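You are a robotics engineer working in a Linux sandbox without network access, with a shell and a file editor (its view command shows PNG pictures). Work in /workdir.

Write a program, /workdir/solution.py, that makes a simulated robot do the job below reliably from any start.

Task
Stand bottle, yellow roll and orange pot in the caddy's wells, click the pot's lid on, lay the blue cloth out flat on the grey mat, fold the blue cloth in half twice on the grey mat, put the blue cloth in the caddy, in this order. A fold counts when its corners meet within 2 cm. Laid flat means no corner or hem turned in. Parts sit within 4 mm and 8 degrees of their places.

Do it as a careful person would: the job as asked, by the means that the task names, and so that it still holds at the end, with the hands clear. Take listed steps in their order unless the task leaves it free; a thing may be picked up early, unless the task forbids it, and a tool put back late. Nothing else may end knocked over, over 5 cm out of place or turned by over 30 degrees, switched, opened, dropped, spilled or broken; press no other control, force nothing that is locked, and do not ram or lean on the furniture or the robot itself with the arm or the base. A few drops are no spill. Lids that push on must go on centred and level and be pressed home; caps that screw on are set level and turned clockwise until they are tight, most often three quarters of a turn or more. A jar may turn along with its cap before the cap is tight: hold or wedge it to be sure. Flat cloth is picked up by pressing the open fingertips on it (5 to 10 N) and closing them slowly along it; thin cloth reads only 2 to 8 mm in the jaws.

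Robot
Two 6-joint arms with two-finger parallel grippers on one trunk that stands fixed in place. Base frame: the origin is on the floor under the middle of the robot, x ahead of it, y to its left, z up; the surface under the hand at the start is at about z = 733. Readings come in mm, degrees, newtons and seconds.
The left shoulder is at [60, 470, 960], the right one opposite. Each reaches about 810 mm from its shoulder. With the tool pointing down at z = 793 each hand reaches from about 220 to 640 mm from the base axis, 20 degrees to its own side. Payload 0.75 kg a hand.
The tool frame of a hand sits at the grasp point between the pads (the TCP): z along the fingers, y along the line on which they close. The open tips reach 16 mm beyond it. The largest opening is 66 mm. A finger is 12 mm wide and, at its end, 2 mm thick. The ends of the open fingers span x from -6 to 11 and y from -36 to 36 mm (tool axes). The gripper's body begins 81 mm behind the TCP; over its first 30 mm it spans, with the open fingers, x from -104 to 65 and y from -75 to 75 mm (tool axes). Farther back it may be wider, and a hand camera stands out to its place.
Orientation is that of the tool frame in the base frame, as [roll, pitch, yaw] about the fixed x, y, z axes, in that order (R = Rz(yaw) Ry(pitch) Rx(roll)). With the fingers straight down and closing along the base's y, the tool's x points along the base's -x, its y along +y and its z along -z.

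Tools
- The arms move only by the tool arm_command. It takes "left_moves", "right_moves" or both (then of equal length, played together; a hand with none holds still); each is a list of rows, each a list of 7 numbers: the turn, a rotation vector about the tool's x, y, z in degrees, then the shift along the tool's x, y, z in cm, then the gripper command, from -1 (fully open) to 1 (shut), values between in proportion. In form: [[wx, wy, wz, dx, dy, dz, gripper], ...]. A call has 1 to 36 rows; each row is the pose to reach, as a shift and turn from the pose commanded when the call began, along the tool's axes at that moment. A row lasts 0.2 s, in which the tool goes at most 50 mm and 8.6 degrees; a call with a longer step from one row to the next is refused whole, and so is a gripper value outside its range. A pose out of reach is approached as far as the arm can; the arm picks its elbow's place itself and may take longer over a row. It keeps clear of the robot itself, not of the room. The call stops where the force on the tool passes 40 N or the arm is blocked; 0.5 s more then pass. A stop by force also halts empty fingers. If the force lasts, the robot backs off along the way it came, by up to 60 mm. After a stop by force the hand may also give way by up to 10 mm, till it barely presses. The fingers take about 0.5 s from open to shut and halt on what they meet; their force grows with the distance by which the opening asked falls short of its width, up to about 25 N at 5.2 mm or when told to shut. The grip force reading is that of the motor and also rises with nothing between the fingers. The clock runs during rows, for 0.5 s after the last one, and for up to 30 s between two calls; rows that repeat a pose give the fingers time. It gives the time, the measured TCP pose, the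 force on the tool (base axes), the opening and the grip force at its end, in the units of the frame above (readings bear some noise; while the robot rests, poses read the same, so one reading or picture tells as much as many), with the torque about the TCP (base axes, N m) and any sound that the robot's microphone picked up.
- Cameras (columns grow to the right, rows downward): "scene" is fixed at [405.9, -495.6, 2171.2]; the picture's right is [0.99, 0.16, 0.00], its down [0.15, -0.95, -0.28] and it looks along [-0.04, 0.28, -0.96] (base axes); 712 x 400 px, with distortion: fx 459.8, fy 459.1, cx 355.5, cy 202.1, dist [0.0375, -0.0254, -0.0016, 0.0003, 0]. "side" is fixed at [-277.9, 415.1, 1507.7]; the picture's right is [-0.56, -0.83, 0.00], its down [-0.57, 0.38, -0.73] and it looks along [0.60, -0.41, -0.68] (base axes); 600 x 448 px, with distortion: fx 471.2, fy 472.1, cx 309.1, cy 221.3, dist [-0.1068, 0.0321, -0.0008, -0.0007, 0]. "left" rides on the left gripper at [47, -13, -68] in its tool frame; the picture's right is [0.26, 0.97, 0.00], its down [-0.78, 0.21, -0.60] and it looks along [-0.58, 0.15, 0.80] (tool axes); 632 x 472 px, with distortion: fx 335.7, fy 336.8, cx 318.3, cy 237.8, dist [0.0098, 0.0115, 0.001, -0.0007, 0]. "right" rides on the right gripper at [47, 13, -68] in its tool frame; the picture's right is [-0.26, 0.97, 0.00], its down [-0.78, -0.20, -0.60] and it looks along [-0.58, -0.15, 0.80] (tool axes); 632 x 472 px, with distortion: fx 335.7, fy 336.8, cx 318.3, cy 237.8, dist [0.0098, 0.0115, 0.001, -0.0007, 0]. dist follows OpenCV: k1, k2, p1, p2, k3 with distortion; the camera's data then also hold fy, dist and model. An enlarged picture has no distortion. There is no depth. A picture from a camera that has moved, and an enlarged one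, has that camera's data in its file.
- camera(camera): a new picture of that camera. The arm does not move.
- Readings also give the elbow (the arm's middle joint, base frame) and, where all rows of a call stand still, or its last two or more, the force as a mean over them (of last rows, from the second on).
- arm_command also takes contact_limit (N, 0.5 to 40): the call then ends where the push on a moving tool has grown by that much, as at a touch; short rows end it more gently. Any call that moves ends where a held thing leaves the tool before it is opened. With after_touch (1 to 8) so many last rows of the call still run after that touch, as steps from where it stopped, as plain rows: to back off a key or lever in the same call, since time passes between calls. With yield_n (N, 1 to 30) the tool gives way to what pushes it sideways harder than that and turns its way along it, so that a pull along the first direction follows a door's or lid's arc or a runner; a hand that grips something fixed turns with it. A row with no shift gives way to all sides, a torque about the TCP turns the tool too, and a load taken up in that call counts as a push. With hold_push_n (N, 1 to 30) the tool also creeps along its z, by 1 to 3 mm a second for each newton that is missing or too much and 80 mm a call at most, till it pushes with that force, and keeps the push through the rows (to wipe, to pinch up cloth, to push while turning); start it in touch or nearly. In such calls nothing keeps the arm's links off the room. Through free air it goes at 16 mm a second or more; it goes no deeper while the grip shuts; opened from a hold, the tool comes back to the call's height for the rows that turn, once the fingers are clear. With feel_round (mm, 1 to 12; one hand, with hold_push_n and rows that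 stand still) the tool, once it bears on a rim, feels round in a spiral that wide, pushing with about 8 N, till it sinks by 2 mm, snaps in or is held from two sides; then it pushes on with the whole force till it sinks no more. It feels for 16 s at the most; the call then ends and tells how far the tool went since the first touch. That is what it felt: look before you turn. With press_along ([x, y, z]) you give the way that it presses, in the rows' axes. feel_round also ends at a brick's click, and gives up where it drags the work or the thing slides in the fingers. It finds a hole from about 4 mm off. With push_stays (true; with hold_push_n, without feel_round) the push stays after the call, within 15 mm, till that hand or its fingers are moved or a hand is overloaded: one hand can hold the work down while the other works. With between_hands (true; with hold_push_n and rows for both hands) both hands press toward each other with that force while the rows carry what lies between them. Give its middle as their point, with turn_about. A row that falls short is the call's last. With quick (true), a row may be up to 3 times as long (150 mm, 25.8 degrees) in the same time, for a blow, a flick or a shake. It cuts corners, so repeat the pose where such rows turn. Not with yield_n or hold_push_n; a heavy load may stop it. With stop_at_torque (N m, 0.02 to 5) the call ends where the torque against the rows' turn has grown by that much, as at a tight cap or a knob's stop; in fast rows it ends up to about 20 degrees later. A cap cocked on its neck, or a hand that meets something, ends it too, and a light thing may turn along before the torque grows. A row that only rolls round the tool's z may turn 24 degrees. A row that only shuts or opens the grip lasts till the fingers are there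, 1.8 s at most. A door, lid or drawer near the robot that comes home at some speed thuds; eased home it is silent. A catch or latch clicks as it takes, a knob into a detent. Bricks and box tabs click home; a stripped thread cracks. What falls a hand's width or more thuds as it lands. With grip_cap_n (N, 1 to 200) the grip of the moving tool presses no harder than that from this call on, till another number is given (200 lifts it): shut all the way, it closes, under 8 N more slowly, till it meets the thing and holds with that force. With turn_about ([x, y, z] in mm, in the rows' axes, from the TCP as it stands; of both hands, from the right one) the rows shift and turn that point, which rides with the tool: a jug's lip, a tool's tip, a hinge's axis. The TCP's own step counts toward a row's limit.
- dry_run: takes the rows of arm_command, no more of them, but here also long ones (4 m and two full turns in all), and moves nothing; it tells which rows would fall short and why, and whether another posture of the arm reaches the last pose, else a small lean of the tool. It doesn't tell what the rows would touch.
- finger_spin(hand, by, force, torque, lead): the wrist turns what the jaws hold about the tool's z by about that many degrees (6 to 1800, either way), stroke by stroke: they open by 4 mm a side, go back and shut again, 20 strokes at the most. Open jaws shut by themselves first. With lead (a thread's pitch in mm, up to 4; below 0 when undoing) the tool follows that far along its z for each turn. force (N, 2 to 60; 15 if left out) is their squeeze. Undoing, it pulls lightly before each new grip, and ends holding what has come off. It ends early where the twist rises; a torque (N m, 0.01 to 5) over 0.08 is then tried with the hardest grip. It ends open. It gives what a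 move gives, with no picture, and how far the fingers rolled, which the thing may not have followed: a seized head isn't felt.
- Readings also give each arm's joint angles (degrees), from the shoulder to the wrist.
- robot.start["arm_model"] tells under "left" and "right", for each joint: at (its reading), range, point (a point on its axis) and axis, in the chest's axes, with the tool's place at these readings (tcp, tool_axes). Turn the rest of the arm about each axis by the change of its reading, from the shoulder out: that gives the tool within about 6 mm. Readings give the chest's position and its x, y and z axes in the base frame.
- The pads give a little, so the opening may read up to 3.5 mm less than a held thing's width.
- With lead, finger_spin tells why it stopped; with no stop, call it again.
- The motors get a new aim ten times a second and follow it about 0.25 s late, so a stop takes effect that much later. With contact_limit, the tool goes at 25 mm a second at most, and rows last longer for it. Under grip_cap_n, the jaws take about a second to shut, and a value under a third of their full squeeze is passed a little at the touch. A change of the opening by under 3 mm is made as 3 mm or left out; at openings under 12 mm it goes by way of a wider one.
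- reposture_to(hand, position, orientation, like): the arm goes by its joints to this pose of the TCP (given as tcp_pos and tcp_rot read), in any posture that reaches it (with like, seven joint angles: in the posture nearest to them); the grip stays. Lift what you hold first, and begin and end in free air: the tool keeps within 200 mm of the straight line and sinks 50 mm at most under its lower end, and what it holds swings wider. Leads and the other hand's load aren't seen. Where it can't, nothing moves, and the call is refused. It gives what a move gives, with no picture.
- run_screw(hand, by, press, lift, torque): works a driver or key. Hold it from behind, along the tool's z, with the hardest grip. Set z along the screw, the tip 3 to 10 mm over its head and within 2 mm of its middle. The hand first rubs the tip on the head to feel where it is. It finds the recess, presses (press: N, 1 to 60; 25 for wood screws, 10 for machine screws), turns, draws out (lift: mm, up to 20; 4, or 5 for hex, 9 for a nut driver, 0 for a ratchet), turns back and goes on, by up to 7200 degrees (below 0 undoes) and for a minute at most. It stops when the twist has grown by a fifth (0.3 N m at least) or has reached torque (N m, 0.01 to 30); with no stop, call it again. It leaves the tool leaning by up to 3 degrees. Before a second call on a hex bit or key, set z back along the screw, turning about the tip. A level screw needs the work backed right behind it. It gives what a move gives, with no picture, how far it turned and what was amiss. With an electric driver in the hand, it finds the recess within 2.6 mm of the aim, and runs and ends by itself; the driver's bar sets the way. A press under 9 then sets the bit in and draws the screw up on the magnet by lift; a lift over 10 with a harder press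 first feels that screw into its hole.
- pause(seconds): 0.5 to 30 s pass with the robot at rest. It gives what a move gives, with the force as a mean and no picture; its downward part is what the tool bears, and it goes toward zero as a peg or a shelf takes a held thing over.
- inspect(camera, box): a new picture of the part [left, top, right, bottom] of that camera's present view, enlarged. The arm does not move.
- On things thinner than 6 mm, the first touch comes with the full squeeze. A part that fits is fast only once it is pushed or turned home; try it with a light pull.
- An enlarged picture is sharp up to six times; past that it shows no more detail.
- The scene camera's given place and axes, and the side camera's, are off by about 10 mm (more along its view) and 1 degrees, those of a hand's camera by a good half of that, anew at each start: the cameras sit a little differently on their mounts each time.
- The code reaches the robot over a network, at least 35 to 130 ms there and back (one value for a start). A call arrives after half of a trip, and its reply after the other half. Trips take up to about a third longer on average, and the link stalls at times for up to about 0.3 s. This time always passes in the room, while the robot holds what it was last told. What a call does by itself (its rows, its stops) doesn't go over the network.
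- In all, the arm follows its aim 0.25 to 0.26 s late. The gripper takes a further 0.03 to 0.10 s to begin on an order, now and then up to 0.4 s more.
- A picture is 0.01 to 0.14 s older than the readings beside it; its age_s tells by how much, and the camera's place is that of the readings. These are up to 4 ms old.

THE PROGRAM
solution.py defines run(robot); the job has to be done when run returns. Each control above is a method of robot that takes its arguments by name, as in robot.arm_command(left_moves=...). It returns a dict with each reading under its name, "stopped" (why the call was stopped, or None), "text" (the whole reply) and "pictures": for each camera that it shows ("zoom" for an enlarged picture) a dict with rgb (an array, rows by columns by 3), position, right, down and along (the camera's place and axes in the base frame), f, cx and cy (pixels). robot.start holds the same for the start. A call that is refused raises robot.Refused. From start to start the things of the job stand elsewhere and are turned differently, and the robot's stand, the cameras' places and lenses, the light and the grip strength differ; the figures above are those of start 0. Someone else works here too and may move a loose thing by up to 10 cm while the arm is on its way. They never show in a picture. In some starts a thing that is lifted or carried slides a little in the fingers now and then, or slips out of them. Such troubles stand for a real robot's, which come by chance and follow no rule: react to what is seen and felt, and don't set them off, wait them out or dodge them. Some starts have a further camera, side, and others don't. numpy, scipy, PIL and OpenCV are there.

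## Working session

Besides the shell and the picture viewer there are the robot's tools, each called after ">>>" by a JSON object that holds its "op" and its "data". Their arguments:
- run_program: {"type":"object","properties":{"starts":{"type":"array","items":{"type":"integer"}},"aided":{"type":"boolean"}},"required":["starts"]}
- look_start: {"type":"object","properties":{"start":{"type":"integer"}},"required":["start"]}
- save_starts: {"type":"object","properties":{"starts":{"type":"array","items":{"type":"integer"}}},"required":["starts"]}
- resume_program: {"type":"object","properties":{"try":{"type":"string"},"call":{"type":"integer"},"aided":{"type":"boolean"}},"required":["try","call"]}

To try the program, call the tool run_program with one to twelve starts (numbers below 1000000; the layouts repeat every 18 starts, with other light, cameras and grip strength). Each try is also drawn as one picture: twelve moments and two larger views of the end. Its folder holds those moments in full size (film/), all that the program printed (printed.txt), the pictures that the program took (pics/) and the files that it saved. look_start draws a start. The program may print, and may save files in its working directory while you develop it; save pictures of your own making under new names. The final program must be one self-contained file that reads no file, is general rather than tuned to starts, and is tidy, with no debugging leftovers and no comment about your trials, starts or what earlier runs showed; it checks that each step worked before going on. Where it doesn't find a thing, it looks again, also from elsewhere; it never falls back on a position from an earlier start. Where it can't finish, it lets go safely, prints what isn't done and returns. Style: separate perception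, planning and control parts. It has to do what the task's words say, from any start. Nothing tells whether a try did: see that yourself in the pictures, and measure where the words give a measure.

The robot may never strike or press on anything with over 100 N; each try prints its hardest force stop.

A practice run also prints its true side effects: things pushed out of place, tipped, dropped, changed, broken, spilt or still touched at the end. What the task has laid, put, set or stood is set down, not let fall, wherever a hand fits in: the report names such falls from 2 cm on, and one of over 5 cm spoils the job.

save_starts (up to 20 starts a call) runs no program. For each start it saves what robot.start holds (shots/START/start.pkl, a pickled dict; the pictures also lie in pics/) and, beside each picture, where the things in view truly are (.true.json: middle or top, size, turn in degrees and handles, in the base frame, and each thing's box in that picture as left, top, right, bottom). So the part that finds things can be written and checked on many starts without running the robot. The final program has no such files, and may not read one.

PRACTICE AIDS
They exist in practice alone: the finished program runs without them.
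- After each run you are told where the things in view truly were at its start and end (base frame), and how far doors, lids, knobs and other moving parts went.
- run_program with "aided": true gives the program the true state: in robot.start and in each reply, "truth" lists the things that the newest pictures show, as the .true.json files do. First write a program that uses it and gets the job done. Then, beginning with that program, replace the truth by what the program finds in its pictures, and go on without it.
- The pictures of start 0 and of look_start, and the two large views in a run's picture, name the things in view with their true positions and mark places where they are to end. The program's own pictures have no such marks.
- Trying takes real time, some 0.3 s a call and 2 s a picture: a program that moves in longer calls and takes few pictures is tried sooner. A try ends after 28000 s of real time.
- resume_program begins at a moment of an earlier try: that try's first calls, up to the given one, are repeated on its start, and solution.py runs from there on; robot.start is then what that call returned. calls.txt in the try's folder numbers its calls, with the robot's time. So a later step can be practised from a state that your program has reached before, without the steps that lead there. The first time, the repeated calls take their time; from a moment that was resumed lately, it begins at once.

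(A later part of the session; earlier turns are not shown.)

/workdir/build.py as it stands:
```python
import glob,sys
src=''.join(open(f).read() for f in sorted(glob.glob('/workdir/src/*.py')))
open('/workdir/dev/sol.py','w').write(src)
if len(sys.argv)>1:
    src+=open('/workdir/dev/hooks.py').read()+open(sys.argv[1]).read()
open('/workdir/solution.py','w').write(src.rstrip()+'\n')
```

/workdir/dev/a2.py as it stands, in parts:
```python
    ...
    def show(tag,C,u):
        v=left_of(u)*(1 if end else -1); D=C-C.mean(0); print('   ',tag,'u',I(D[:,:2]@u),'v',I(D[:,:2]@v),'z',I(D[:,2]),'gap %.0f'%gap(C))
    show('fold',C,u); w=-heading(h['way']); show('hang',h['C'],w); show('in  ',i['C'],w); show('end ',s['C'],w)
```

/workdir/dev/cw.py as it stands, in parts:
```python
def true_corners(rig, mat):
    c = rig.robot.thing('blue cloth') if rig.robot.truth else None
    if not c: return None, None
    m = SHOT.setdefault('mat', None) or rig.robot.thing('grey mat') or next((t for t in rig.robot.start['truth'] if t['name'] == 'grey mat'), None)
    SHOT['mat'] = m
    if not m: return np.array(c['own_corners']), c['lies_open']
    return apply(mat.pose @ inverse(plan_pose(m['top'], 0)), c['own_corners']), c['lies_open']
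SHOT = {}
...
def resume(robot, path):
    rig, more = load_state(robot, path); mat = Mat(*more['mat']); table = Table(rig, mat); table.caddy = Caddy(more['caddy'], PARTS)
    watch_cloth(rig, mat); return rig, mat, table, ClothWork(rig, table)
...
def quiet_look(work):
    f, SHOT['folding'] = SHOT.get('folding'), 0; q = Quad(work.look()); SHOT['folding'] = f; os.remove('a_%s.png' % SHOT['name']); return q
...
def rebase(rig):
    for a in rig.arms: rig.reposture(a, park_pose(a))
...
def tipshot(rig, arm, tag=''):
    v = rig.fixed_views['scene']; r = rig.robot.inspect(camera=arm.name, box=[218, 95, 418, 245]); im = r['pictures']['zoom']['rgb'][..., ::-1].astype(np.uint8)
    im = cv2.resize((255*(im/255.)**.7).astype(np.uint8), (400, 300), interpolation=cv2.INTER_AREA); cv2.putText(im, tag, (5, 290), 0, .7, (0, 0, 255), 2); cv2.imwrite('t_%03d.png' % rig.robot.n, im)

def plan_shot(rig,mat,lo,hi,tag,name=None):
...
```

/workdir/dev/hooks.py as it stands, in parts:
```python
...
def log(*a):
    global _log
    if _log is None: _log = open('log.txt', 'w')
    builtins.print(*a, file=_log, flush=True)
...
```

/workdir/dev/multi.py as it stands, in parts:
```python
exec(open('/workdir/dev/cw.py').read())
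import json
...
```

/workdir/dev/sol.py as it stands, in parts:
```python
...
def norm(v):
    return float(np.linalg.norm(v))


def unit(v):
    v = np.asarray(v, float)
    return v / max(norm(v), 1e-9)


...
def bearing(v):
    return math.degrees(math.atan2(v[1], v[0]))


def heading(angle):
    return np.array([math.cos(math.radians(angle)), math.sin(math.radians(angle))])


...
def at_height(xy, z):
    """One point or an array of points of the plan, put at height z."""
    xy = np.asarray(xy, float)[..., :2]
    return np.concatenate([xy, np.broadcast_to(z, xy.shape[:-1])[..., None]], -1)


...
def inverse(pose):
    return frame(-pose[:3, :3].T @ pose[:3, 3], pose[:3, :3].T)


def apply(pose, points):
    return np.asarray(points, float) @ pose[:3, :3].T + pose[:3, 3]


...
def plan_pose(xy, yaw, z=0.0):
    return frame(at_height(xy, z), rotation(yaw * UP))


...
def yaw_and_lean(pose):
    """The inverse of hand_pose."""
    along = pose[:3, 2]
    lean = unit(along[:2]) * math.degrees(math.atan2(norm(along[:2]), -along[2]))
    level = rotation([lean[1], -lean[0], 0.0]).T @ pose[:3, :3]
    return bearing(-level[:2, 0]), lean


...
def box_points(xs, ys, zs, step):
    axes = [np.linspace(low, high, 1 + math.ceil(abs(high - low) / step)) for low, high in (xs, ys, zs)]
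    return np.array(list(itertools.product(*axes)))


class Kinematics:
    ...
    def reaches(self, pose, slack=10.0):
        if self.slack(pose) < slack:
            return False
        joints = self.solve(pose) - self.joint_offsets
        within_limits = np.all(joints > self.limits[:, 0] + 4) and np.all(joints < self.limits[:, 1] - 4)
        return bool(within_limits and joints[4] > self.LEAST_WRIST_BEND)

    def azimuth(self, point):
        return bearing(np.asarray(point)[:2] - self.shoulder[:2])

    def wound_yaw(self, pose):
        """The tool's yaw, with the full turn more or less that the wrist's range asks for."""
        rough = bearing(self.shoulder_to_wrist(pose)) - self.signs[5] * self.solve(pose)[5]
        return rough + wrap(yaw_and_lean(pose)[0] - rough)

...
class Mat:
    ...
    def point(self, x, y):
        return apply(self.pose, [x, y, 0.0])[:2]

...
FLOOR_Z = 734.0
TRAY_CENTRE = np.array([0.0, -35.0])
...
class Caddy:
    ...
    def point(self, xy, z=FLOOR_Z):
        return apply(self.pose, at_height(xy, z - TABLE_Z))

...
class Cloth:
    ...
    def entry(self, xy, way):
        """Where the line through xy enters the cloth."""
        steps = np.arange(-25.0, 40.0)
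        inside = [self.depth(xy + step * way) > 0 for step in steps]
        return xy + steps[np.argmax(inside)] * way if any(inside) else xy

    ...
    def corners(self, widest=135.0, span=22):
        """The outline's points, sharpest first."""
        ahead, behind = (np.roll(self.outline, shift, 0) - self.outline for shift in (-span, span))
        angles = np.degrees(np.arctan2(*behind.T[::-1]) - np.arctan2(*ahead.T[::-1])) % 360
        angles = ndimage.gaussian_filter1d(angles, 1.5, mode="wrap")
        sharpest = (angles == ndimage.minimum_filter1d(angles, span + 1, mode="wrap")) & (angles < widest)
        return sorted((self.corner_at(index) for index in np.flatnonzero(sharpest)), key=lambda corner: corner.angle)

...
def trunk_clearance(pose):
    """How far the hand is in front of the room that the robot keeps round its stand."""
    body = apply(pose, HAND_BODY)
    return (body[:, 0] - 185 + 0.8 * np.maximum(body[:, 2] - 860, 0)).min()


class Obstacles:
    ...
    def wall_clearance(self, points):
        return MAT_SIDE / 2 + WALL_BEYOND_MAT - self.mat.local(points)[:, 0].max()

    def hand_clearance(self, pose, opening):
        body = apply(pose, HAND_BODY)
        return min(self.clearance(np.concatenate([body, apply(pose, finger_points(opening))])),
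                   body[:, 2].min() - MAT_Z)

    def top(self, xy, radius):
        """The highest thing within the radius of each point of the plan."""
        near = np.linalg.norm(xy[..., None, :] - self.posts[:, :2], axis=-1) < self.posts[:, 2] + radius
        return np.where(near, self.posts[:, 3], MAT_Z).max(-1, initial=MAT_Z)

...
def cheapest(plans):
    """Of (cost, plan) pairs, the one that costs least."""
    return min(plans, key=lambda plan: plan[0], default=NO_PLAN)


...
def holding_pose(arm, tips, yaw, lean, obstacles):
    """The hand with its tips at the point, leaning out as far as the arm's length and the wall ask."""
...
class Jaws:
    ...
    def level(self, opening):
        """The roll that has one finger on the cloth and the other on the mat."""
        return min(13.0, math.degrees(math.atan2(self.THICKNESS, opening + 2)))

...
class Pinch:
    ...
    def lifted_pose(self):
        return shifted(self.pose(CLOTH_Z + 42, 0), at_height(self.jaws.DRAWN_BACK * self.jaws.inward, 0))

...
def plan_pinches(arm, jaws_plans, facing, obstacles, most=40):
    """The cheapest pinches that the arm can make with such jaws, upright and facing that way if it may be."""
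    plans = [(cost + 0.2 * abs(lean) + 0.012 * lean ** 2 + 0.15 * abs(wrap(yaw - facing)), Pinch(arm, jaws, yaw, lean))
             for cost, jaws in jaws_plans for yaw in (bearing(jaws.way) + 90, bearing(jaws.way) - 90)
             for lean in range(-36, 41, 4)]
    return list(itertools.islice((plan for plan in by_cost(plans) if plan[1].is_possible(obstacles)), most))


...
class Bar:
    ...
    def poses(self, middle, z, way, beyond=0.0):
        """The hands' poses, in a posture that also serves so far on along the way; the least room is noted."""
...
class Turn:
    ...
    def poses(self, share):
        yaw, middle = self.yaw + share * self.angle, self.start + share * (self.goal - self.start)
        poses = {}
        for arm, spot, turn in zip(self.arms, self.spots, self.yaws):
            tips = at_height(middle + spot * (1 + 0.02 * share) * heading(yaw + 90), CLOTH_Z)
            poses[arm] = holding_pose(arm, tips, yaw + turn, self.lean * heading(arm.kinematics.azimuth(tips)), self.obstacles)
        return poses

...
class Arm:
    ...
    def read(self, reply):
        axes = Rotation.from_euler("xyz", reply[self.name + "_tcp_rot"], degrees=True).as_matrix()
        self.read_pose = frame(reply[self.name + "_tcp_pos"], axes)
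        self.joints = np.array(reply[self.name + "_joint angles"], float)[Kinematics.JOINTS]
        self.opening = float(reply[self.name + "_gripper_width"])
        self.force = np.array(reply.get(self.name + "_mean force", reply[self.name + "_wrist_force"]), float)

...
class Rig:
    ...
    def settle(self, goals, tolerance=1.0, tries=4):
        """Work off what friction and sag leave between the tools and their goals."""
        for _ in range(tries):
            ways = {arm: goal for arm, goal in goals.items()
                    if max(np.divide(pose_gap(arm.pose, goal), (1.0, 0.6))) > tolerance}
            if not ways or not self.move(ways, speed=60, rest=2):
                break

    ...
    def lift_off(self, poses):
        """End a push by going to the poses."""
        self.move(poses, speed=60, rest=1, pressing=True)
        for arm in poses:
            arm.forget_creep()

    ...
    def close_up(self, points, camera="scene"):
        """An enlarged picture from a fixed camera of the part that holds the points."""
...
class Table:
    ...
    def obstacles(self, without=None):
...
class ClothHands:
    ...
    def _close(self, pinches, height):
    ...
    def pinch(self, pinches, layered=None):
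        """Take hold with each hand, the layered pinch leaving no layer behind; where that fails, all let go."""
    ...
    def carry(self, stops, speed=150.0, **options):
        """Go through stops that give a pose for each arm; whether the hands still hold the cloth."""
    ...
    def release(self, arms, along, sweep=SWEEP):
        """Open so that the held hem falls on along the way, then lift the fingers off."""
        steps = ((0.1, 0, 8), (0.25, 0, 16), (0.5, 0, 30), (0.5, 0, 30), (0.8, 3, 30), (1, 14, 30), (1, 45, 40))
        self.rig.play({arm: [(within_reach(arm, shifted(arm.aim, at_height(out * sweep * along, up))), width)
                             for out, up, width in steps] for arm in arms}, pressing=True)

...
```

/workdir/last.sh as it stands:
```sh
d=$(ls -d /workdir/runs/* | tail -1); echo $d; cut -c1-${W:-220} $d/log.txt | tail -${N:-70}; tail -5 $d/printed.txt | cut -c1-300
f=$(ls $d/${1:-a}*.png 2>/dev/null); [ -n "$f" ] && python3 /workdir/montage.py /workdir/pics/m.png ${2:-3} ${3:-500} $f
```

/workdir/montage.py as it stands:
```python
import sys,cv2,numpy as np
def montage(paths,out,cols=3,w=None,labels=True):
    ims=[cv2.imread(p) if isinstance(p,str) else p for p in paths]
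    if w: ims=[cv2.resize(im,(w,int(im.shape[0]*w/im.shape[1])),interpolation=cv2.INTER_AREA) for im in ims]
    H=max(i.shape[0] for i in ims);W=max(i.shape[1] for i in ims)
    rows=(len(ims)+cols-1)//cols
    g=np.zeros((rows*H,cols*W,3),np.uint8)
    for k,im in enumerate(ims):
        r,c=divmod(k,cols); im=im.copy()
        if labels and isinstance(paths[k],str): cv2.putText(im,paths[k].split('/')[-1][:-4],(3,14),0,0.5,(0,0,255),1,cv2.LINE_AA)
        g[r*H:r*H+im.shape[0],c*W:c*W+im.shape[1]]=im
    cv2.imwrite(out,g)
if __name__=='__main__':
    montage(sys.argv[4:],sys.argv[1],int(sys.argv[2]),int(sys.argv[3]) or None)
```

```bash
cd /workdir && cat > dev/kst.py <<'EOF'
exec(open('/workdir/dev/cw.py').read())
G=lambda C:max(norm(x-y) for x,y in itertools.combinations(C,2)); I=lambda x:str(np.round(x).astype(int).tolist()).replace(' ','')
class WadJaws(Jaws):
    THICKNESS = 4.35
    @property
    def held(self): return self.anchor
    def roll(self, opening): return self.level(opening)
class KStow:
    def __init__(s,pinch,caddy,way,ob,W,hang=200,leans=(15,)):
        s.pinch,s.arm,s.way,s.ob,s.hang=pinch,pinch.arm,way,ob,hang
        s.yaw=way+pinch.yaw-bearing(-pinch.jaws.inward)
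        s.places=[caddy.point(TRAY_CENTRE,FLOOR_Z+h)+at_height(b*heading(way),0) for b,h in W]
        L=[a*heading(way)+b*heading(way+90) for a in leans for b in (0,12,-12,24,-24)]
        s.lean=min(L,key=lambda l:norm(l)-6*min(s.room(l),8))
    def pose(s,tips,yaw,lean=np.zeros(2)): return holding_pose(s.arm,tips,yaw,lean,s.ob)
    def room(s,l): return min(s.ob.hand_clearance(s.pose(p,s.yaw,l),20) for p in s.places[-3:])
    def over(s):
        j,start=s.pinch.jaws,s.places[0][:2]; over=j.held+90*j.inward
        high=s.ob.top(np.linspace(over,start,12),75).max()+s.hang
        return [{s.arm:s.pose(at_height(xy,high),yaw)} for xy,yaw in ((over,s.pinch.yaw),(start,s.yaw))]
    def way_in(s): return [{s.arm:s.pose(p,s.yaw,s.lean*min(k/3,1))} for k,p in enumerate(s.places)]
    def cost(s):
        a=s.arm; P=[x[a] for x in s.over()+s.way_in()]
        if not all(a.kinematics.reaches(p) and trunk_clearance(p)>0 for p in P): return np.inf
        turn=a.kinematics.wound_yaw(P[1])-a.kinematics.wound_yaw(P[0])
        return max(norm(yaw_and_lean(p)[1]) for p in P)+.05*abs(turn)+.03*norm(s.places[0][:2]-s.pinch.jaws.held)+5*(max(0,5-s.room(s.lean))+max(0,7-s.ob.wall_clearance(s.places[0][None])/10))
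def shower(work,way):
    rig=work.rig; a=rig.right; c=work.table.caddy.point(TRAY_CENTRE); F=inverse(plan_pose(c[:2],way,734))
    def show(tag,cam=None,r=150):
        p=a.tips; P=box_points((p[0]-r,p[0]+r),(p[1]-r,p[1]+r),(735,p[2]+10),1000)
        if cam and cam in rig.fixed_views: cv2.imwrite('t_%03d.png'%rig.robot.n,rig.close_up(P,cam).rgb[...,::-1].astype(np.uint8))
        else: rig.robot.camera(camera='scene')
        C=true_corners(rig,work.mat)[0]
        log(tag,'tips',I(apply(F,p)),I(apply(F,C)),'gap %.0f'%G(C),'open',a.opening)
    return show
def k_corner(work,q):
    C=true_corners(work.rig,work.mat)[0].mean(0)[:2]; o=np.linalg.norm(q.corners-C,axis=1).argmin(); return q.corners[(o+2)%4]
W1=((-170, 200), (-110, 150), (-10, 72), (45, 42), (85, 20), (98, 9))
def k_stow(work,depth=30,W=W1,turns=(45,-45),leans=(15,),cam='side',hang=200,jaws=WadJaws):
    rig,table,H=work.rig,work.table,work.hands; a=rig.right
    q=quiet_look(work); ob=table.obstacles(); K=k_corner(work,q); inward=unit(q.corners.mean(0)-K)
    j=jaws(q.cloth.entry(K,inward),inward,depth)
    wells=bearing(table.caddy.point((0,0))-table.caddy.point(TRAY_CENTRE))
    ps={p.yaw:(c,p) for c,p in reversed(plan_pinches(a,[(0,j)],a.kinematics.azimuth(at_height(K,0)),ob))}.values()
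    plans=[(c,KStow(p,table.caddy,wells+t,ob,W,hang,leans)) for c,p in ps for t in turns]
    c,s=cheapest((c+s.cost(),s) for c,s in plans); log('cost',c,'way',s.way,'yaw',s.yaw,'pinch',s.pinch.yaw,s.pinch.lean,'lean',s.lean,'room',s.room(s.lean))
    show=shower(work,s.way); show('before')
    H._close([s.pinch],880); rig.lift_off({a:s.pinch.lifted_pose()}); show('lifted'); tipshot(rig,a,'lifted')
    H.carry(s.over(),speed=120); show('hang',cam); Wi=s.way_in()
    for part in (Wi[:3],Wi[3:4],Wi[4:]):
        H.carry(part,speed=70)
        if part[-1] is Wi[-1]: rig.settle(Wi[-1],2)
        show('in',cam)
    H.release([a],heading(s.way),6.0); show('let'); SHOT['folding']=1; q=quiet_look(work)
    log('quad',I(q.lengths),'blunt',q.blunt,'wav %.0f skew %.0f spread %.3f'%(q.waviness,q.skew,q.cloth.spread))
    c=table.caddy.point(TRAY_CENTRE); plan_shot(rig,work.mat,c[:2]-140,c[:2]+140,'end')
EOF
cat > dev/e91.py <<'EOF'
exec(open('/workdir/dev/kst.py').read())
def run(robot):
    rig,mat,table,work=resume(robot,'/workdir/runs/119_start67/folded0.pkl'); rebase(rig)
    k_stow(work)
EOF
python3 build.py dev/e91.py; ls runs/119_start67/pics | head -5; for s in 62 64 67 72 74 77; do echo $s $(ls runs/119_start$s/pics | grep -c side); done
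```

```text
000_left.json
000_left.png
000_right.json
000_right.png
000_scene.json
62 2
64 2
67 2
72 2
74 2
77 2
```

>>> {"op": "resume_program", "data": {"try": "119_start67", "call": 586, "aided": true}}

```text
start 67: the program ran to its end; ended at 763 s after 34 calls; force stops 0; side effects: none; picture: runs/120_start67/film.png
truly, at the start (base frame, mm): caddy middle [367.0, -350.0, 745.0], turned -179.0 degrees; small cleaner bottle middle [335.0, 206.0, 782.0], turned 89.0 degrees; bag roll middle [407.0, 223.0, 772.0], turned -158.0 degrees; shard pot middle [366.0, 388.0, 760.0], turned 128.0 degrees; shard pot lid middle [480.0, 304.0, 743.0], turned 0.0 degrees; blue cloth middle [635.0, 285.0, 748.0], its own corners [[626.0, 377.0, 731.0], [619.0, 287.0, 731.0], [605.0, 153.0, 736.0], [661.0, 191.0, 746.0]], 19% lying open; grey mat top [475.0, -21.0, 733.0], turned -90.0 degrees; caddy top [367.0, -315.0, 734.0], turned -179.0 degrees
truly, at the end (base frame, mm): caddy middle [370.0, -352.0, 745.0], turned 180.0 degrees; small cleaner bottle middle [440.0, -450.0, 786.0], turned -134.0 degrees; bag roll middle [293.0, -449.0, 776.0], turned -128.0 degrees; shard pot middle [365.0, -449.0, 764.0], turned 147.0 degrees; shard pot lid middle [365.0, -449.0, 801.0], turned 67.0 degrees; blue cloth middle [384.0, -337.0, 740.0], its own corners [[306.0, -286.0, 736.0], [311.0, -269.0, 735.0], [306.0, -279.0, 739.0], [310.0, -271.0, 735.0]], 25% lying open; grey mat top [475.0, -21.0, 733.0], turned -90.0 degrees; caddy top [370.0, -317.0, 734.0], turned 180.0 degrees
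truly, parts that move: white order box left lid wing turns from 90 (shut) to 0 (open) degrees: 0 at the start, 0 to 0 on the way, 0 at the end; white order box left back ear turns from 90 (shut) to 0 (open) degrees: 0 at the start, 0 to 0 on the way, 0 at the end; white order box lid flap turns from 90 (shut) to 0 (open) degrees: 0 at the start, 0 to 0 on the way, 0 at the end; white order box left side turns from 90 (shut) to 0 (open) degrees: 0 at the start, 0 to 0 on the way, 0 at the end; white order box lid turns from 90 (shut) to 0 (open) degrees: -0 at the start, -0 to -0 on the way, -0 at the end; white order box left front ear turns from 90 (shut) to 0 (open) degrees: -0 at the start, -0 to -0 on the way, -0 at the end; white order box back wall turns from 90 (shut) to 0 (open) degrees: -0 at the start, -0 to -0 on the way, -0 at the end
```

```bash
cd /workdir && sh last.sh t 3 480
```

```text
/workdir/runs/120_start67
LOOK 592 0.27 spread 0.26 diam 208
cost 50.78069064559629 way -45.04796280908032 yaw 224.95203719091967 pinch 138.909252877459 0 lean [  2.1 -19.1] room 3.3634245977761346
before tips [-221,-83,256] [[-205,337,0],[-208,338,5],[-206,344,3],[-202,335,1]] gap 10 open 40.3
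lifted tips [-195,188,32] [[-201,335,0],[-203,336,5],[-201,341,3],[-197,333,1]] gap 10 open 3.6
hang tips [-168,-2,225] [[-144,-9,50],[-183,-7,49],[-155,-14,50],[-150,-6,47]] gap 39 open 3.4
in tips [-12,2,68] [[-157,-15,15],[-161,2,5],[-166,-10,13],[-152,-1,6]] gap 20 open 3.4
in tips [45,2,40] [[-103,-19,2],[-117,4,1],[-112,-11,6],[-112,-4,1]] gap 27 open 3.4
in tips [98,1,8] [[-63,-23,2],[-72,-8,1],[-69,-18,6],[-72,-10,1]] gap 18 open 3.6
   [text] 612 ['right hand out of reach, approached as far as the arm can: row 7 (row 7: joint 6 at its end (1 is at the shoulder); short by 12.0 mm and 1.0 degrees)']
let tips [108,1,40] [[-63,-22,2],[-72,-6,1],[-68,-17,5],[-71,-8,1]] gap 18 open 39.6
LOOK 619 0.25 spread 0.25 diam 202
quad [151,145,149,145] blunt [3.5 3.9 2.6 6.6] wav 4 skew 1 spread 0.252
```

View /workdir/pics/m.png

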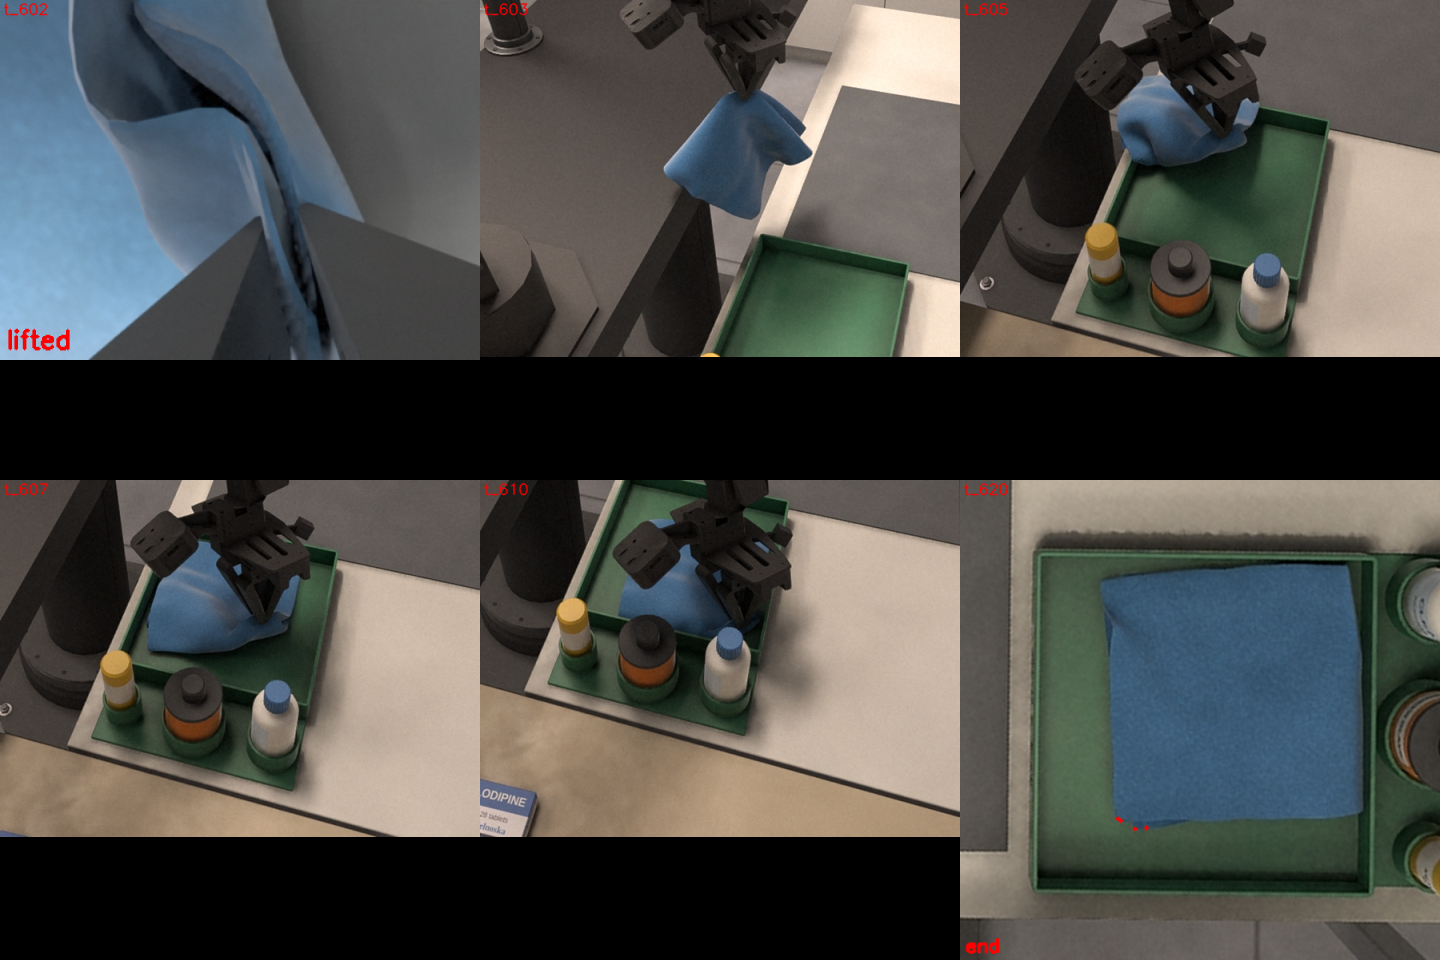

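```bash
cd /workdir && cat >> dev/kst.py <<'EOF'
def low_stow(work,way,vias,depth=30,cam='side',L=135,h=48,W=((-95,48),(-10,45),(45,36),(80,20),(92,9)),lean=0,jaws=WadJaws):
    rig,table,H=work.rig,work.table,work.hands; a=rig.right
    q=quiet_look(work); ob=table.obstacles(); K=k_corner(work,q); inward=unit(q.corners.mean(0)-K)
    j=jaws(q.cloth.entry(K,inward),inward,depth); c=table.caddy.point(TRAY_CENTRE)[:2]
    p=plan_pinches(a,[(0,j)],-45,ob)[0][1]
    P=np.array([(*(j.held-10*inward),30)]+[(*v,h) for v in vias]+[(*(c+b*heading(way)),z) for b,z in W])
    P=np.concatenate([np.linspace(x,y,2+int(norm(y-x)/14))[:-1] for x,y in zip(P,P[1:])]+[P[-1:]])
    th=bearing(-inward); th0=th; poses=[]
    for x,y in zip(P,P[1:]):
        d=(y-x)[:2]; th+=math.degrees(norm(d)*math.sin(math.radians(bearing(d)-th))/L)
        poses.append({a:holding_pose(a,at_height(y,734+y[2]),p.yaw+th-th0,lean*heading(th),ob)})
    log('pinch',p.yaw,p.lean,'end heading',th,'room',min(ob.hand_clearance(x[a],10) for x in poses),'trunk',min(trunk_clearance(x[a]) for x in poses))
    show=shower(work,way); show('before')
    H._close([p],880); rig.lift_off(poses[0]); show('lifted')
    n=len(poses)
    for part in (poses[1:n-19],poses[n-19:n-13],poses[n-13:n-7],poses[n-7:]):
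        H.carry(part,speed=75); show('in',cam)
    rig.settle(poses[-1],2)
    H.release([a],heading(way),6.0); show('let'); SHOT['folding']=1; q=quiet_look(work)
    log('quad',I(q.lengths),'blunt',q.blunt,'wav %.0f skew %.0f spread %.3f'%(q.waviness,q.skew,q.cloth.spread))
    plan_shot(rig,work.mat,c[:2]-140,c[:2]+140,'end')
EOF
cat > dev/e92.py <<'EOF'
exec(open('/workdir/dev/kst.py').read())
def run(robot):
    rig,mat,table,work=resume(robot,'/workdir/runs/119_start67/folded0.pkl'); rebase(rig)
    low_stow(work,-45,[(305,-110),(285,-170)])
EOF
python3 build.py dev/e92.py
```

```text
(no output)
```

>>> {"op": "resume_program", "data": {"try": "119_start67", "call": 586, "aided": true}}

```text
start 67: the program ran to its end; ended at 745 s after 31 calls; force stops 0; side effects: none; picture: runs/121_start67/film.png
truly, at the start (base frame, mm): caddy middle [367.0, -350.0, 745.0], turned -179.0 degrees; small cleaner bottle middle [335.0, 206.0, 782.0], turned 89.0 degrees; bag roll middle [407.0, 223.0, 772.0], turned -158.0 degrees; shard pot middle [366.0, 388.0, 760.0], turned 128.0 degrees; shard pot lid middle [480.0, 304.0, 743.0], turned 0.0 degrees; blue cloth middle [635.0, 285.0, 748.0], its own corners [[626.0, 377.0, 731.0], [619.0, 287.0, 731.0], [605.0, 153.0, 736.0], [661.0, 191.0, 746.0]], 19% lying open; grey mat top [475.0, -21.0, 733.0], turned -90.0 degrees; caddy top [367.0, -315.0, 734.0], turned -179.0 degrees
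truly, at the end (base frame, mm): caddy middle [367.0, -351.0, 745.0], turned -180.0 degrees; small cleaner bottle middle [438.0, -447.0, 786.0], turned -139.0 degrees; bag roll middle [290.0, -449.0, 776.0], turned -127.0 degrees; shard pot middle [362.0, -448.0, 764.0], turned 147.0 degrees; shard pot lid middle [362.0, -448.0, 801.0], turned 67.0 degrees; blue cloth middle [374.0, -329.0, 738.0], its own corners [[300.0, -260.0, 735.0], [308.0, -260.0, 740.0], [304.0, -259.0, 738.0], [305.0, -258.0, 736.0]], 26% lying open; grey mat top [475.0, -21.0, 733.0], turned -90.0 degrees; caddy top [367.0, -316.0, 734.0], turned -180.0 degrees
truly, parts that move: white order box left lid wing turns from 90 (shut) to 0 (open) degrees: 0 at the start, 0 to 0 on the way, 0 at the end; white order box left back ear turns from 90 (shut) to 0 (open) degrees: 0 at the start, 0 to 0 on the way, 0 at the end; white order box left side turns from 90 (shut) to 0 (open) degrees: 0 at the start, 0 to 0 on the way, 0 at the end; white order box lid flap turns from 90 (shut) to 0 (open) degrees: 0 at the start, 0 to 0 on the way, 0 at the end
```

```bash
cd /workdir && sh last.sh t 3 420
```

```text
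/workdir/runs/121_start67
LOOK 592 0.27 spread 0.26 diam 208
pinch -40.97471703056261 0 end heading -60.4134298173904 room 1.241689171935377 trunk 23.196211725830324
before tips [-221,-83,256] [[-205,337,0],[-207,338,5],[-206,344,3],[-202,335,1]] gap 10 open 40.3
lifted tips [-191,145,22] [[-198,311,0],[-200,311,5],[-198,317,3],[-194,309,1]] gap 9 open 3.4
in tips [-128,26,48] [[-203,162,0],[-205,161,5],[-206,166,3],[-199,161,1]] gap 9 open 3.4
in tips [-61,-2,48] [[-204,80,-1],[-204,78,3],[-207,82,2],[-200,82,1]] gap 7 open 3.4
in tips [17,-1,39] [[-142,28,41],[-133,28,45],[-138,28,45],[-136,31,41]] gap 9 open 3.4
in tips [88,0,10] [[-89,-7,1],[-84,-1,6],[-87,-3,4],[-86,-1,2]] gap 9 open 3.4
let tips [101,-2,50] [[-86,-7,1],[-80,-2,6],[-84,-4,4],[-84,-3,2]] gap 9 open 40.1
LOOK 616 0.26 spread 0.26 diam 204
quad [149,148,149,148] blunt [1.  7.6 2.9 1.7] wav 3 skew 1 spread 0.257
```

View /workdir/pics/m.png

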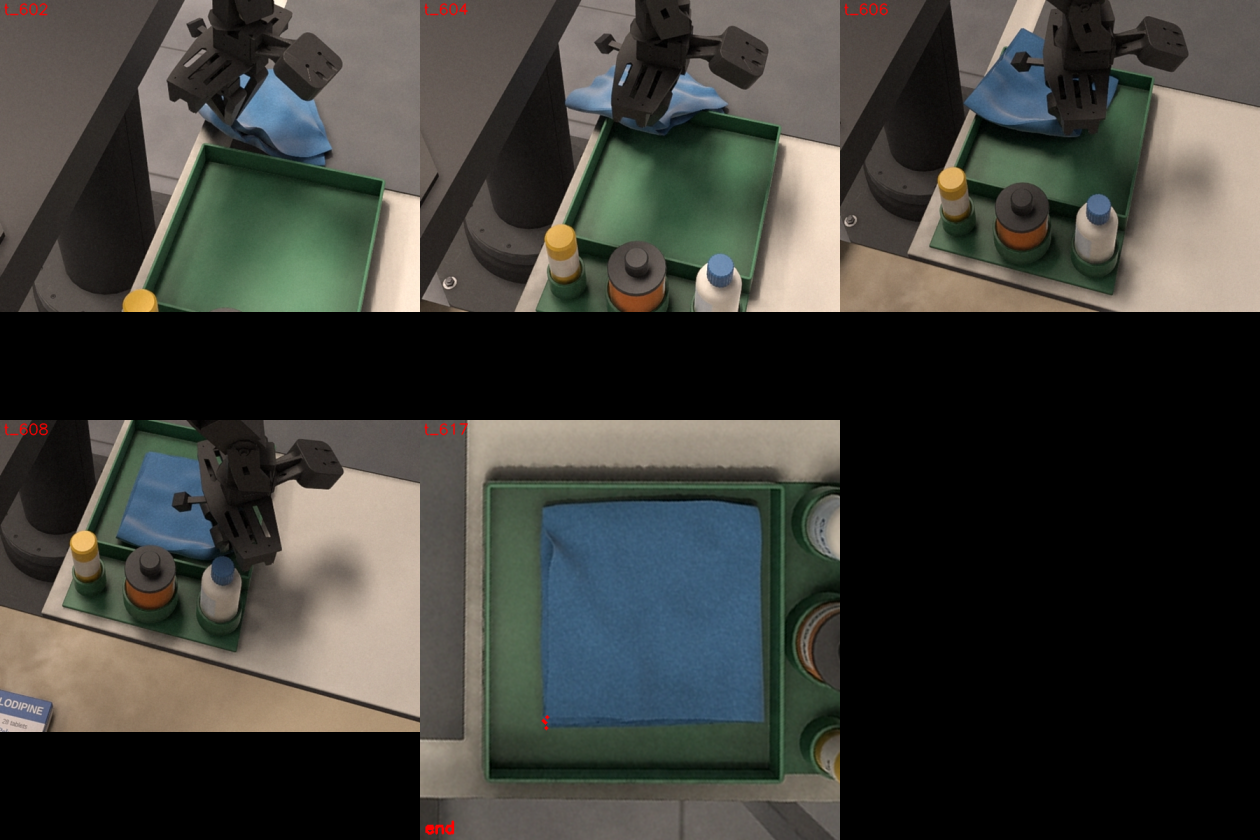

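```bash
cd /workdir && cp -r src src_bak10 && sed -n 1,110p src/10_geometry.py && grep -n "class Caddy" -B14 -A48 src/27_parts.py && grep -n "class Table" -A75 src/70_parts.py && cat dev/t60.py && python3 -c "import scipy;print(scipy.__version__)"
```

```text
# =============================================================================
# Geometry
# =============================================================================

UP = np.array([0.0, 0.0, 1.0])
FINGERS_DOWN = np.diag([-1.0, 1.0, -1.0])


def norm(v):
    return float(np.linalg.norm(v))


def unit(v):
    v = np.asarray(v, float)
    return v / max(norm(v), 1e-9)


def wrap(angle):
    return (angle + 180.0) % 360.0 - 180.0


def bearing(v):
    return math.degrees(math.atan2(v[1], v[0]))


def heading(angle):
    return np.array([math.cos(math.radians(angle)), math.sin(math.radians(angle))])


def left_of(v):
    return np.array([-v[1], v[0]])


def at_height(xy, z):
    """One point or an array of points of the plan, put at height z."""
    xy = np.asarray(xy, float)[..., :2]
    return np.concatenate([xy, np.broadcast_to(z, xy.shape[:-1])[..., None]], -1)


def rotation(vector):
    """Rotation matrix of a rotation vector in degrees."""
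    return cv2.Rodrigues(np.radians(np.asarray(vector, float)))[0]


def rotation_vector(matrix):
    return Rotation.from_matrix(matrix).as_rotvec(degrees=True)


def swing(start, end):
    """The least rotation that takes one direction to another."""
    axis = np.cross(start, end)
    return rotation(unit(axis) * math.degrees(math.atan2(norm(axis), np.dot(start, end))))


def tilt(pose):
    return math.degrees(math.acos(np.clip(pose[2, 2], -1, 1)))


def frame(position=(0, 0, 0), axes=None):
    pose = np.eye(4)
    pose[:3, 3] = position
    if axes is not None:
        pose[:3, :3] = axes
    return pose


def inverse(pose):
    return frame(-pose[:3, :3].T @ pose[:3, 3], pose[:3, :3].T)


def apply(pose, points):
    return np.asarray(points, float) @ pose[:3, :3].T + pose[:3, 3]


def shifted(pose, shift):
    return frame(pose[:3, 3] + shift, pose[:3, :3])


def nudged(pose, change):
    """The pose shifted by change[:3] and turned in place by change[3:]."""
    return frame(pose[:3, 3] + change[:3], rotation(change[3:]) @ pose[:3, :3])


def plan_pose(xy, yaw, z=0.0):
    return frame(at_height(xy, z), rotation(yaw * UP))


def hand_pose(position, yaw, lean=(0.0, 0.0)):
    """Fingers down and turned by yaw, then swung by |lean| degrees to point along lean."""
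    return frame(position, rotation([lean[1], -lean[0], 0.0]) @ rotation(yaw * UP) @ FINGERS_DOWN)


def yaw_and_lean(pose):
    """The inverse of hand_pose."""
    along = pose[:3, 2]
    lean = unit(along[:2]) * math.degrees(math.atan2(norm(along[:2]), -along[2]))
    level = rotation([lean[1], -lean[0], 0.0]).T @ pose[:3, :3]
    return bearing(-level[:2, 0]), lean


def pose_gap(a, b):
    return norm(a[:3, 3] - b[:3, 3]), norm(rotation_vector(a[:3, :3].T @ b[:3, :3]))


def blend(a, b, share):
    turn = rotation(share * rotation_vector(b[:3, :3] @ a[:3, :3].T))
    return frame(a[:3, 3] + share * (b[:3, 3] - a[:3, 3]), turn @ a[:3, :3])


def rectangle(half_x, half_y):
176-            share, pose = other
177-    return pose if share > 0.6 else None
178-
179-
180-def find_seated(view, part, seat):
181-    """The pose of a part in its place in the caddy, by what shows of it above the well; or None."""
182-    def outlines(pose):
183-        shapes = [(colour, shape.only(shape.points[:, 2] > RIM_Z + 8 - seat[2]))
184-                  for colour, shape in part.outlines(pose, view.eye)]
185-        return [(colour, shape) for colour, shape in shapes if len(shape.points) > 10]
186-    pose, shares = fit_outlines(view, outlines, frame(seat), [3, 3, 6, 0.3, 0.3, 1], (8, 4, 2, 1.5))
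187-    return pose if np.mean(shares) > SEEN else None
188-
189-
190:class Caddy:
191-    """The caddy's frame sits in the middle of its underside, with the wells at its +y end."""
192-
193-    def __init__(self, pose, stowed=()):
194-        self.pose, self.stowed = pose, list(stowed)
195-
196-    def point(self, xy, z=FLOOR_Z):
197-        return apply(self.pose, at_height(xy, z - TABLE_Z))
198-
199-    def seat(self, part):
200-        """Where the part's foot is when it is home."""
201-        return self.point(part.well, FLOOR_Z + (POT.height - 7 if part is LID else 0))
202-
203-    def covers(self, xy):
204-        return np.all(np.abs(apply(inverse(self.pose), at_height(xy, 0))[..., :2]) < (98, 133), -1)
205-
206-    def outlines(self, pose, eye):
207-        eye, rim = apply(inverse(pose), eye), RIM_Z - TABLE_Z
208-        hollows = [Outline.circle(at_height(part.well, rim), part.radius + 0.55, 60)
209-                   for part in PARTS[:3] if part not in self.stowed]
210-        hollows.append(Outline.polygon(TRAY_CENTRE + rectangle(TRAY_HALF, TRAY_HALF), rim, 24))
211-        sides = [Outline.polygon(TRAY_CENTRE + rectangle(TRAY_HALF + 2.4, TRAY_HALF + 2.4), z, 24) for z in (rim, 0)]
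212-        sides += [Outline.polygon([0, 98] + rectangle(97, 34.6), z, 20) for z in (4.9, 0)]
213-        seen = [side.only((((eye - side.points) * side.outward).sum(1) > 0) == (k % 2 == 1))
214-                for k, side in enumerate(sides)]
215-        border = Outline.join(seen)
216-        return [("shade", Outline.join(hollows)), ("green", border.only(np.abs(border.points[:, 1] - 63.5) > 1))]
217-
218-    def fitted(self, view, reaches=(5, 2.5, 1.5), least_seen=0.4):
219-        """The caddy as the picture shows it, and how well it fits."""
220-        pose, shares = fit_outlines(view, lambda pose: self.outlines(pose, view.eye), self.pose,
221-                                    [reaches[0], reaches[0], 0.7, 0.1, 0.1, reaches[0] / 8], reaches, least_seen)
222-        return Caddy(pose, self.stowed), np.mean(shares)
223-
224-
225-def find_caddy(view, low, high, stowed=()):
226-    """The caddy within a box of the plan, or None."""
227-    green, grid = plan_image(view, colour_field(view, "green"), low, high, 2.0, 745.0)
228-    labels, count = ndimage.label(ndimage.binary_opening(green > 0.6, iterations=2))
229-    if not count:
230-        return None
231-    blob = grid[labels == 1 + np.bincount(labels.ravel())[1:].argmax()]
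232-    centre, _, angle = cv2.minAreaRect(blob.astype(np.float32))
233-    guesses = [plan_pose(centre + shift * heading(angle + turn + 90), angle + turn, TABLE_Z)
234-               for turn in (0, 90, 180, 270) for shift in (0, 15)]
235-    caddy, share = max((Caddy(guess, stowed).fitted(view, (12, 6, 3, 1.5)) for guess in guesses), key=lambda fit: fit[1])
236-    return caddy if share > 0.45 else None
5:class Table:
6-    """Where the things were last seen."""
7-
8-    def __init__(self, rig, mat):
9-        self.rig, self.mat = rig, mat
10-        self.caddy, self.parts, self.cloth_posts = None, {}, []
11-        far = mat.centre[0] + MAT_SIDE / 2 + WALL_BEYOND_MAT
12-        self.zones = [((220, mat.centre[1] + y0), (far, mat.centre[1] + y1))
13-                      for y0, y1 in ((120, 500), (-220, 200), (-620, -140))]
14-
15-    @property
16-    def stowed(self):
17-        return self.caddy.stowed if self.caddy else []
18-
19-    def floor(self, xy):
20-        return np.where(self.caddy.covers(xy), FLOOR_Z, self.mat.floor(xy))
21-
22-    def zone_view(self, zone, camera):
23-        (x0, y0), (x1, y1) = zone
24-        return self.rig.close_up(box_points((x0, x1), (y0, y1), (TABLE_Z, 830), 1000), camera)
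25-
26-    def survey(self):
27-        """With the arms out of the way, find the caddy, the parts that are in it and the others."""
28-        park(self.rig)
29-        views, self.parts = [], {}
30-        for camera in self.rig.fixed_views:
31-            views += [(self.zone_view(zone, camera), zone) for zone in self.zones]
32-            if camera == "scene":
33-                self._note_caddy(views)
34-                self.note_cloth(*views[0])
35-            unsure = [part for part in self.stowed if find_seated(views[2][0], part, self.caddy.seat(part)) is None]
36-            for part in PARTS:
37-                if part not in self.parts and (part not in self.stowed or part in unsure):
38-                    self._note_part(part, views[-3:])
39-            if all(part in self.parts or part in self.stowed for part in PARTS):
40-                break
41-
42-    def _note_caddy(self, views):
43-        for view, zone in views[::-1]:
44-            caddy = find_caddy(view, *zone, self.stowed)
45-            if caddy:
46-                self.caddy = caddy
47-                return
48-        raise Failure("the caddy was not found")
49-
50-    def _note_part(self, part, views):
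51-        def best(lying):
52-            finds = [find_part(view, part, (low[0], max(low[1], self.mat.centre[1] - 490)), high, self.floor, lying)
53-                     for view, (low, high) in views]
54-            return max(finds, key=lambda find: find[0])
55-
56-        share, pose = best(False)
57-        if share < 0.75 and part is not LID:
58-            share, pose = max((share, pose), best(True), key=lambda find: find[0])
59-        if share > SEEN:
60-            if norm((pose[:3, 3] - self.caddy.seat(part))[:2]) < 8 and part is not LID:
61-                self.stowed.extend({part} - set(self.stowed))
62-            elif part not in self.stowed or (share > 0.7 and norm((pose[:3, 3] - self.caddy.seat(part))[:2]) > 45):
63-                self.parts[part] = pose
64-                self.caddy.stowed = [other for other in self.stowed if other is not part]
65-
66-    def note_cloth(self, view, zone):
67-        blue, grid = plan_image(view, colour_field(view, "blue"), *zone, 5.0, 745.0)
68-        cloth = ndimage.binary_opening(blue > 0.5, iterations=4)
69-        self.cloth_posts = [(*xy, 20, 790) for xy in grid[::4, ::4][cloth[::4, ::4]]]
70-
71-    def obstacles(self, without=None):
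72-        walls = Outline.polygon(TRAY_CENTRE + rectangle(TRAY_HALF, TRAY_HALF), 0, 18).points
73-        posts = self.cloth_posts + [(*self.caddy.point(xy)[:2], 7, RIM_Z) for xy in walls]
74-        for part in PARTS:
75-            posts.append((*self.caddy.seat(part)[:2], part.radius + 4, RIM_Z))
76-            pose = frame(self.caddy.seat(part)) if part in self.stowed else self.parts.get(part)
77-            if part is not without and pose is not None:
78-                top = part.hull(pose)[:, 2].max()
79-                posts += [(*apply(pose, UP * z)[:2], part.radius, top) for z in np.linspace(0, part.height, 4)]
80-        return Obstacles(self.mat, posts)
from util import *
import time,types
def scene(k,shift=(0,0),dyaw=0):
    st=pickle.load(open('/workdir/shots/%d/start.pkl'%k,'rb')); rig=Rig(types.SimpleNamespace(start=st))
    t=json.load(open(sorted(glob.glob('/workdir/shots/%d/pics/*scene*.true.json'%k))[0]))['things']
    m=[x for x in t if x['name']=='grey mat'][0]['top']; c=[x for x in t if x['name']=='caddy' and 'centre' in x][0]
    mat=Mat(np.array(m[:2]),0.); table=Table(rig,mat); table.caddy=Caddy(plan_pose(np.array(c['centre'][:2])+shift,c['yaw']+dyaw,TABLE_Z),PARTS)
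    return rig,mat,table
if __name__=='__main__':
  for k in range(18):
    rig,mat,table=scene(k); ob=table.obstacles(); t0=time.time()
    flat=Quad(Cloth(flat_place(mat)+rectangle(HALF_SIDE,HALF_SIDE))); f=Fold(flat,1,mat); ok1=f.plan(rig.arms,ob)
    strip=Quad(Cloth(f.target.mean(0)-(73,0)+rectangle(73,HALF_SIDE))); tn=plan_turn(rig.arms,strip,mat,ob)
    centre=np.array([near_edge(mat)+10+73,tn.goal[1] if tn else 0]); corner=centre+73; t1=time.time()
    brinks=[Brink(rig.right,mat,turn,ob) for turn in (-90,180,90)]
    S=[list(b.shoves(centre,corner)) for b in brinks]; cost,(stops,outw)=cheapest(s for x in S for s in x); t2=time.time()
    last=apply(stops[-1][rig.right],TIPS)[:2]; O=last+103*outw
    p=next(filter(None,(b.plan_pinch(last,O) for b in brinks))); s=plan_stowing(p,table.caddy,ob)
    wells=bearing(table.caddy.point((0,0))-table.caddy.point(TRAY_CENTRE)); both=[Stowing(p,table.caddy,wells+t,ob).cost() for t in (45,-45)]
    print(k,ok1,tn and tn.goal,[len(x) for x in S],'cost %.0f'%cost,'O',(O-mat.centre).round(),'lean',p.lean,len(stops),'| way',s and round(wrap(s.way)),s and s.lean,s and round(s._room(s.lean)),np.array(both),'t %.1f %.1f %.1f'%(t1-t0,t2-t1,time.time()-t2))
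1.16.1
```

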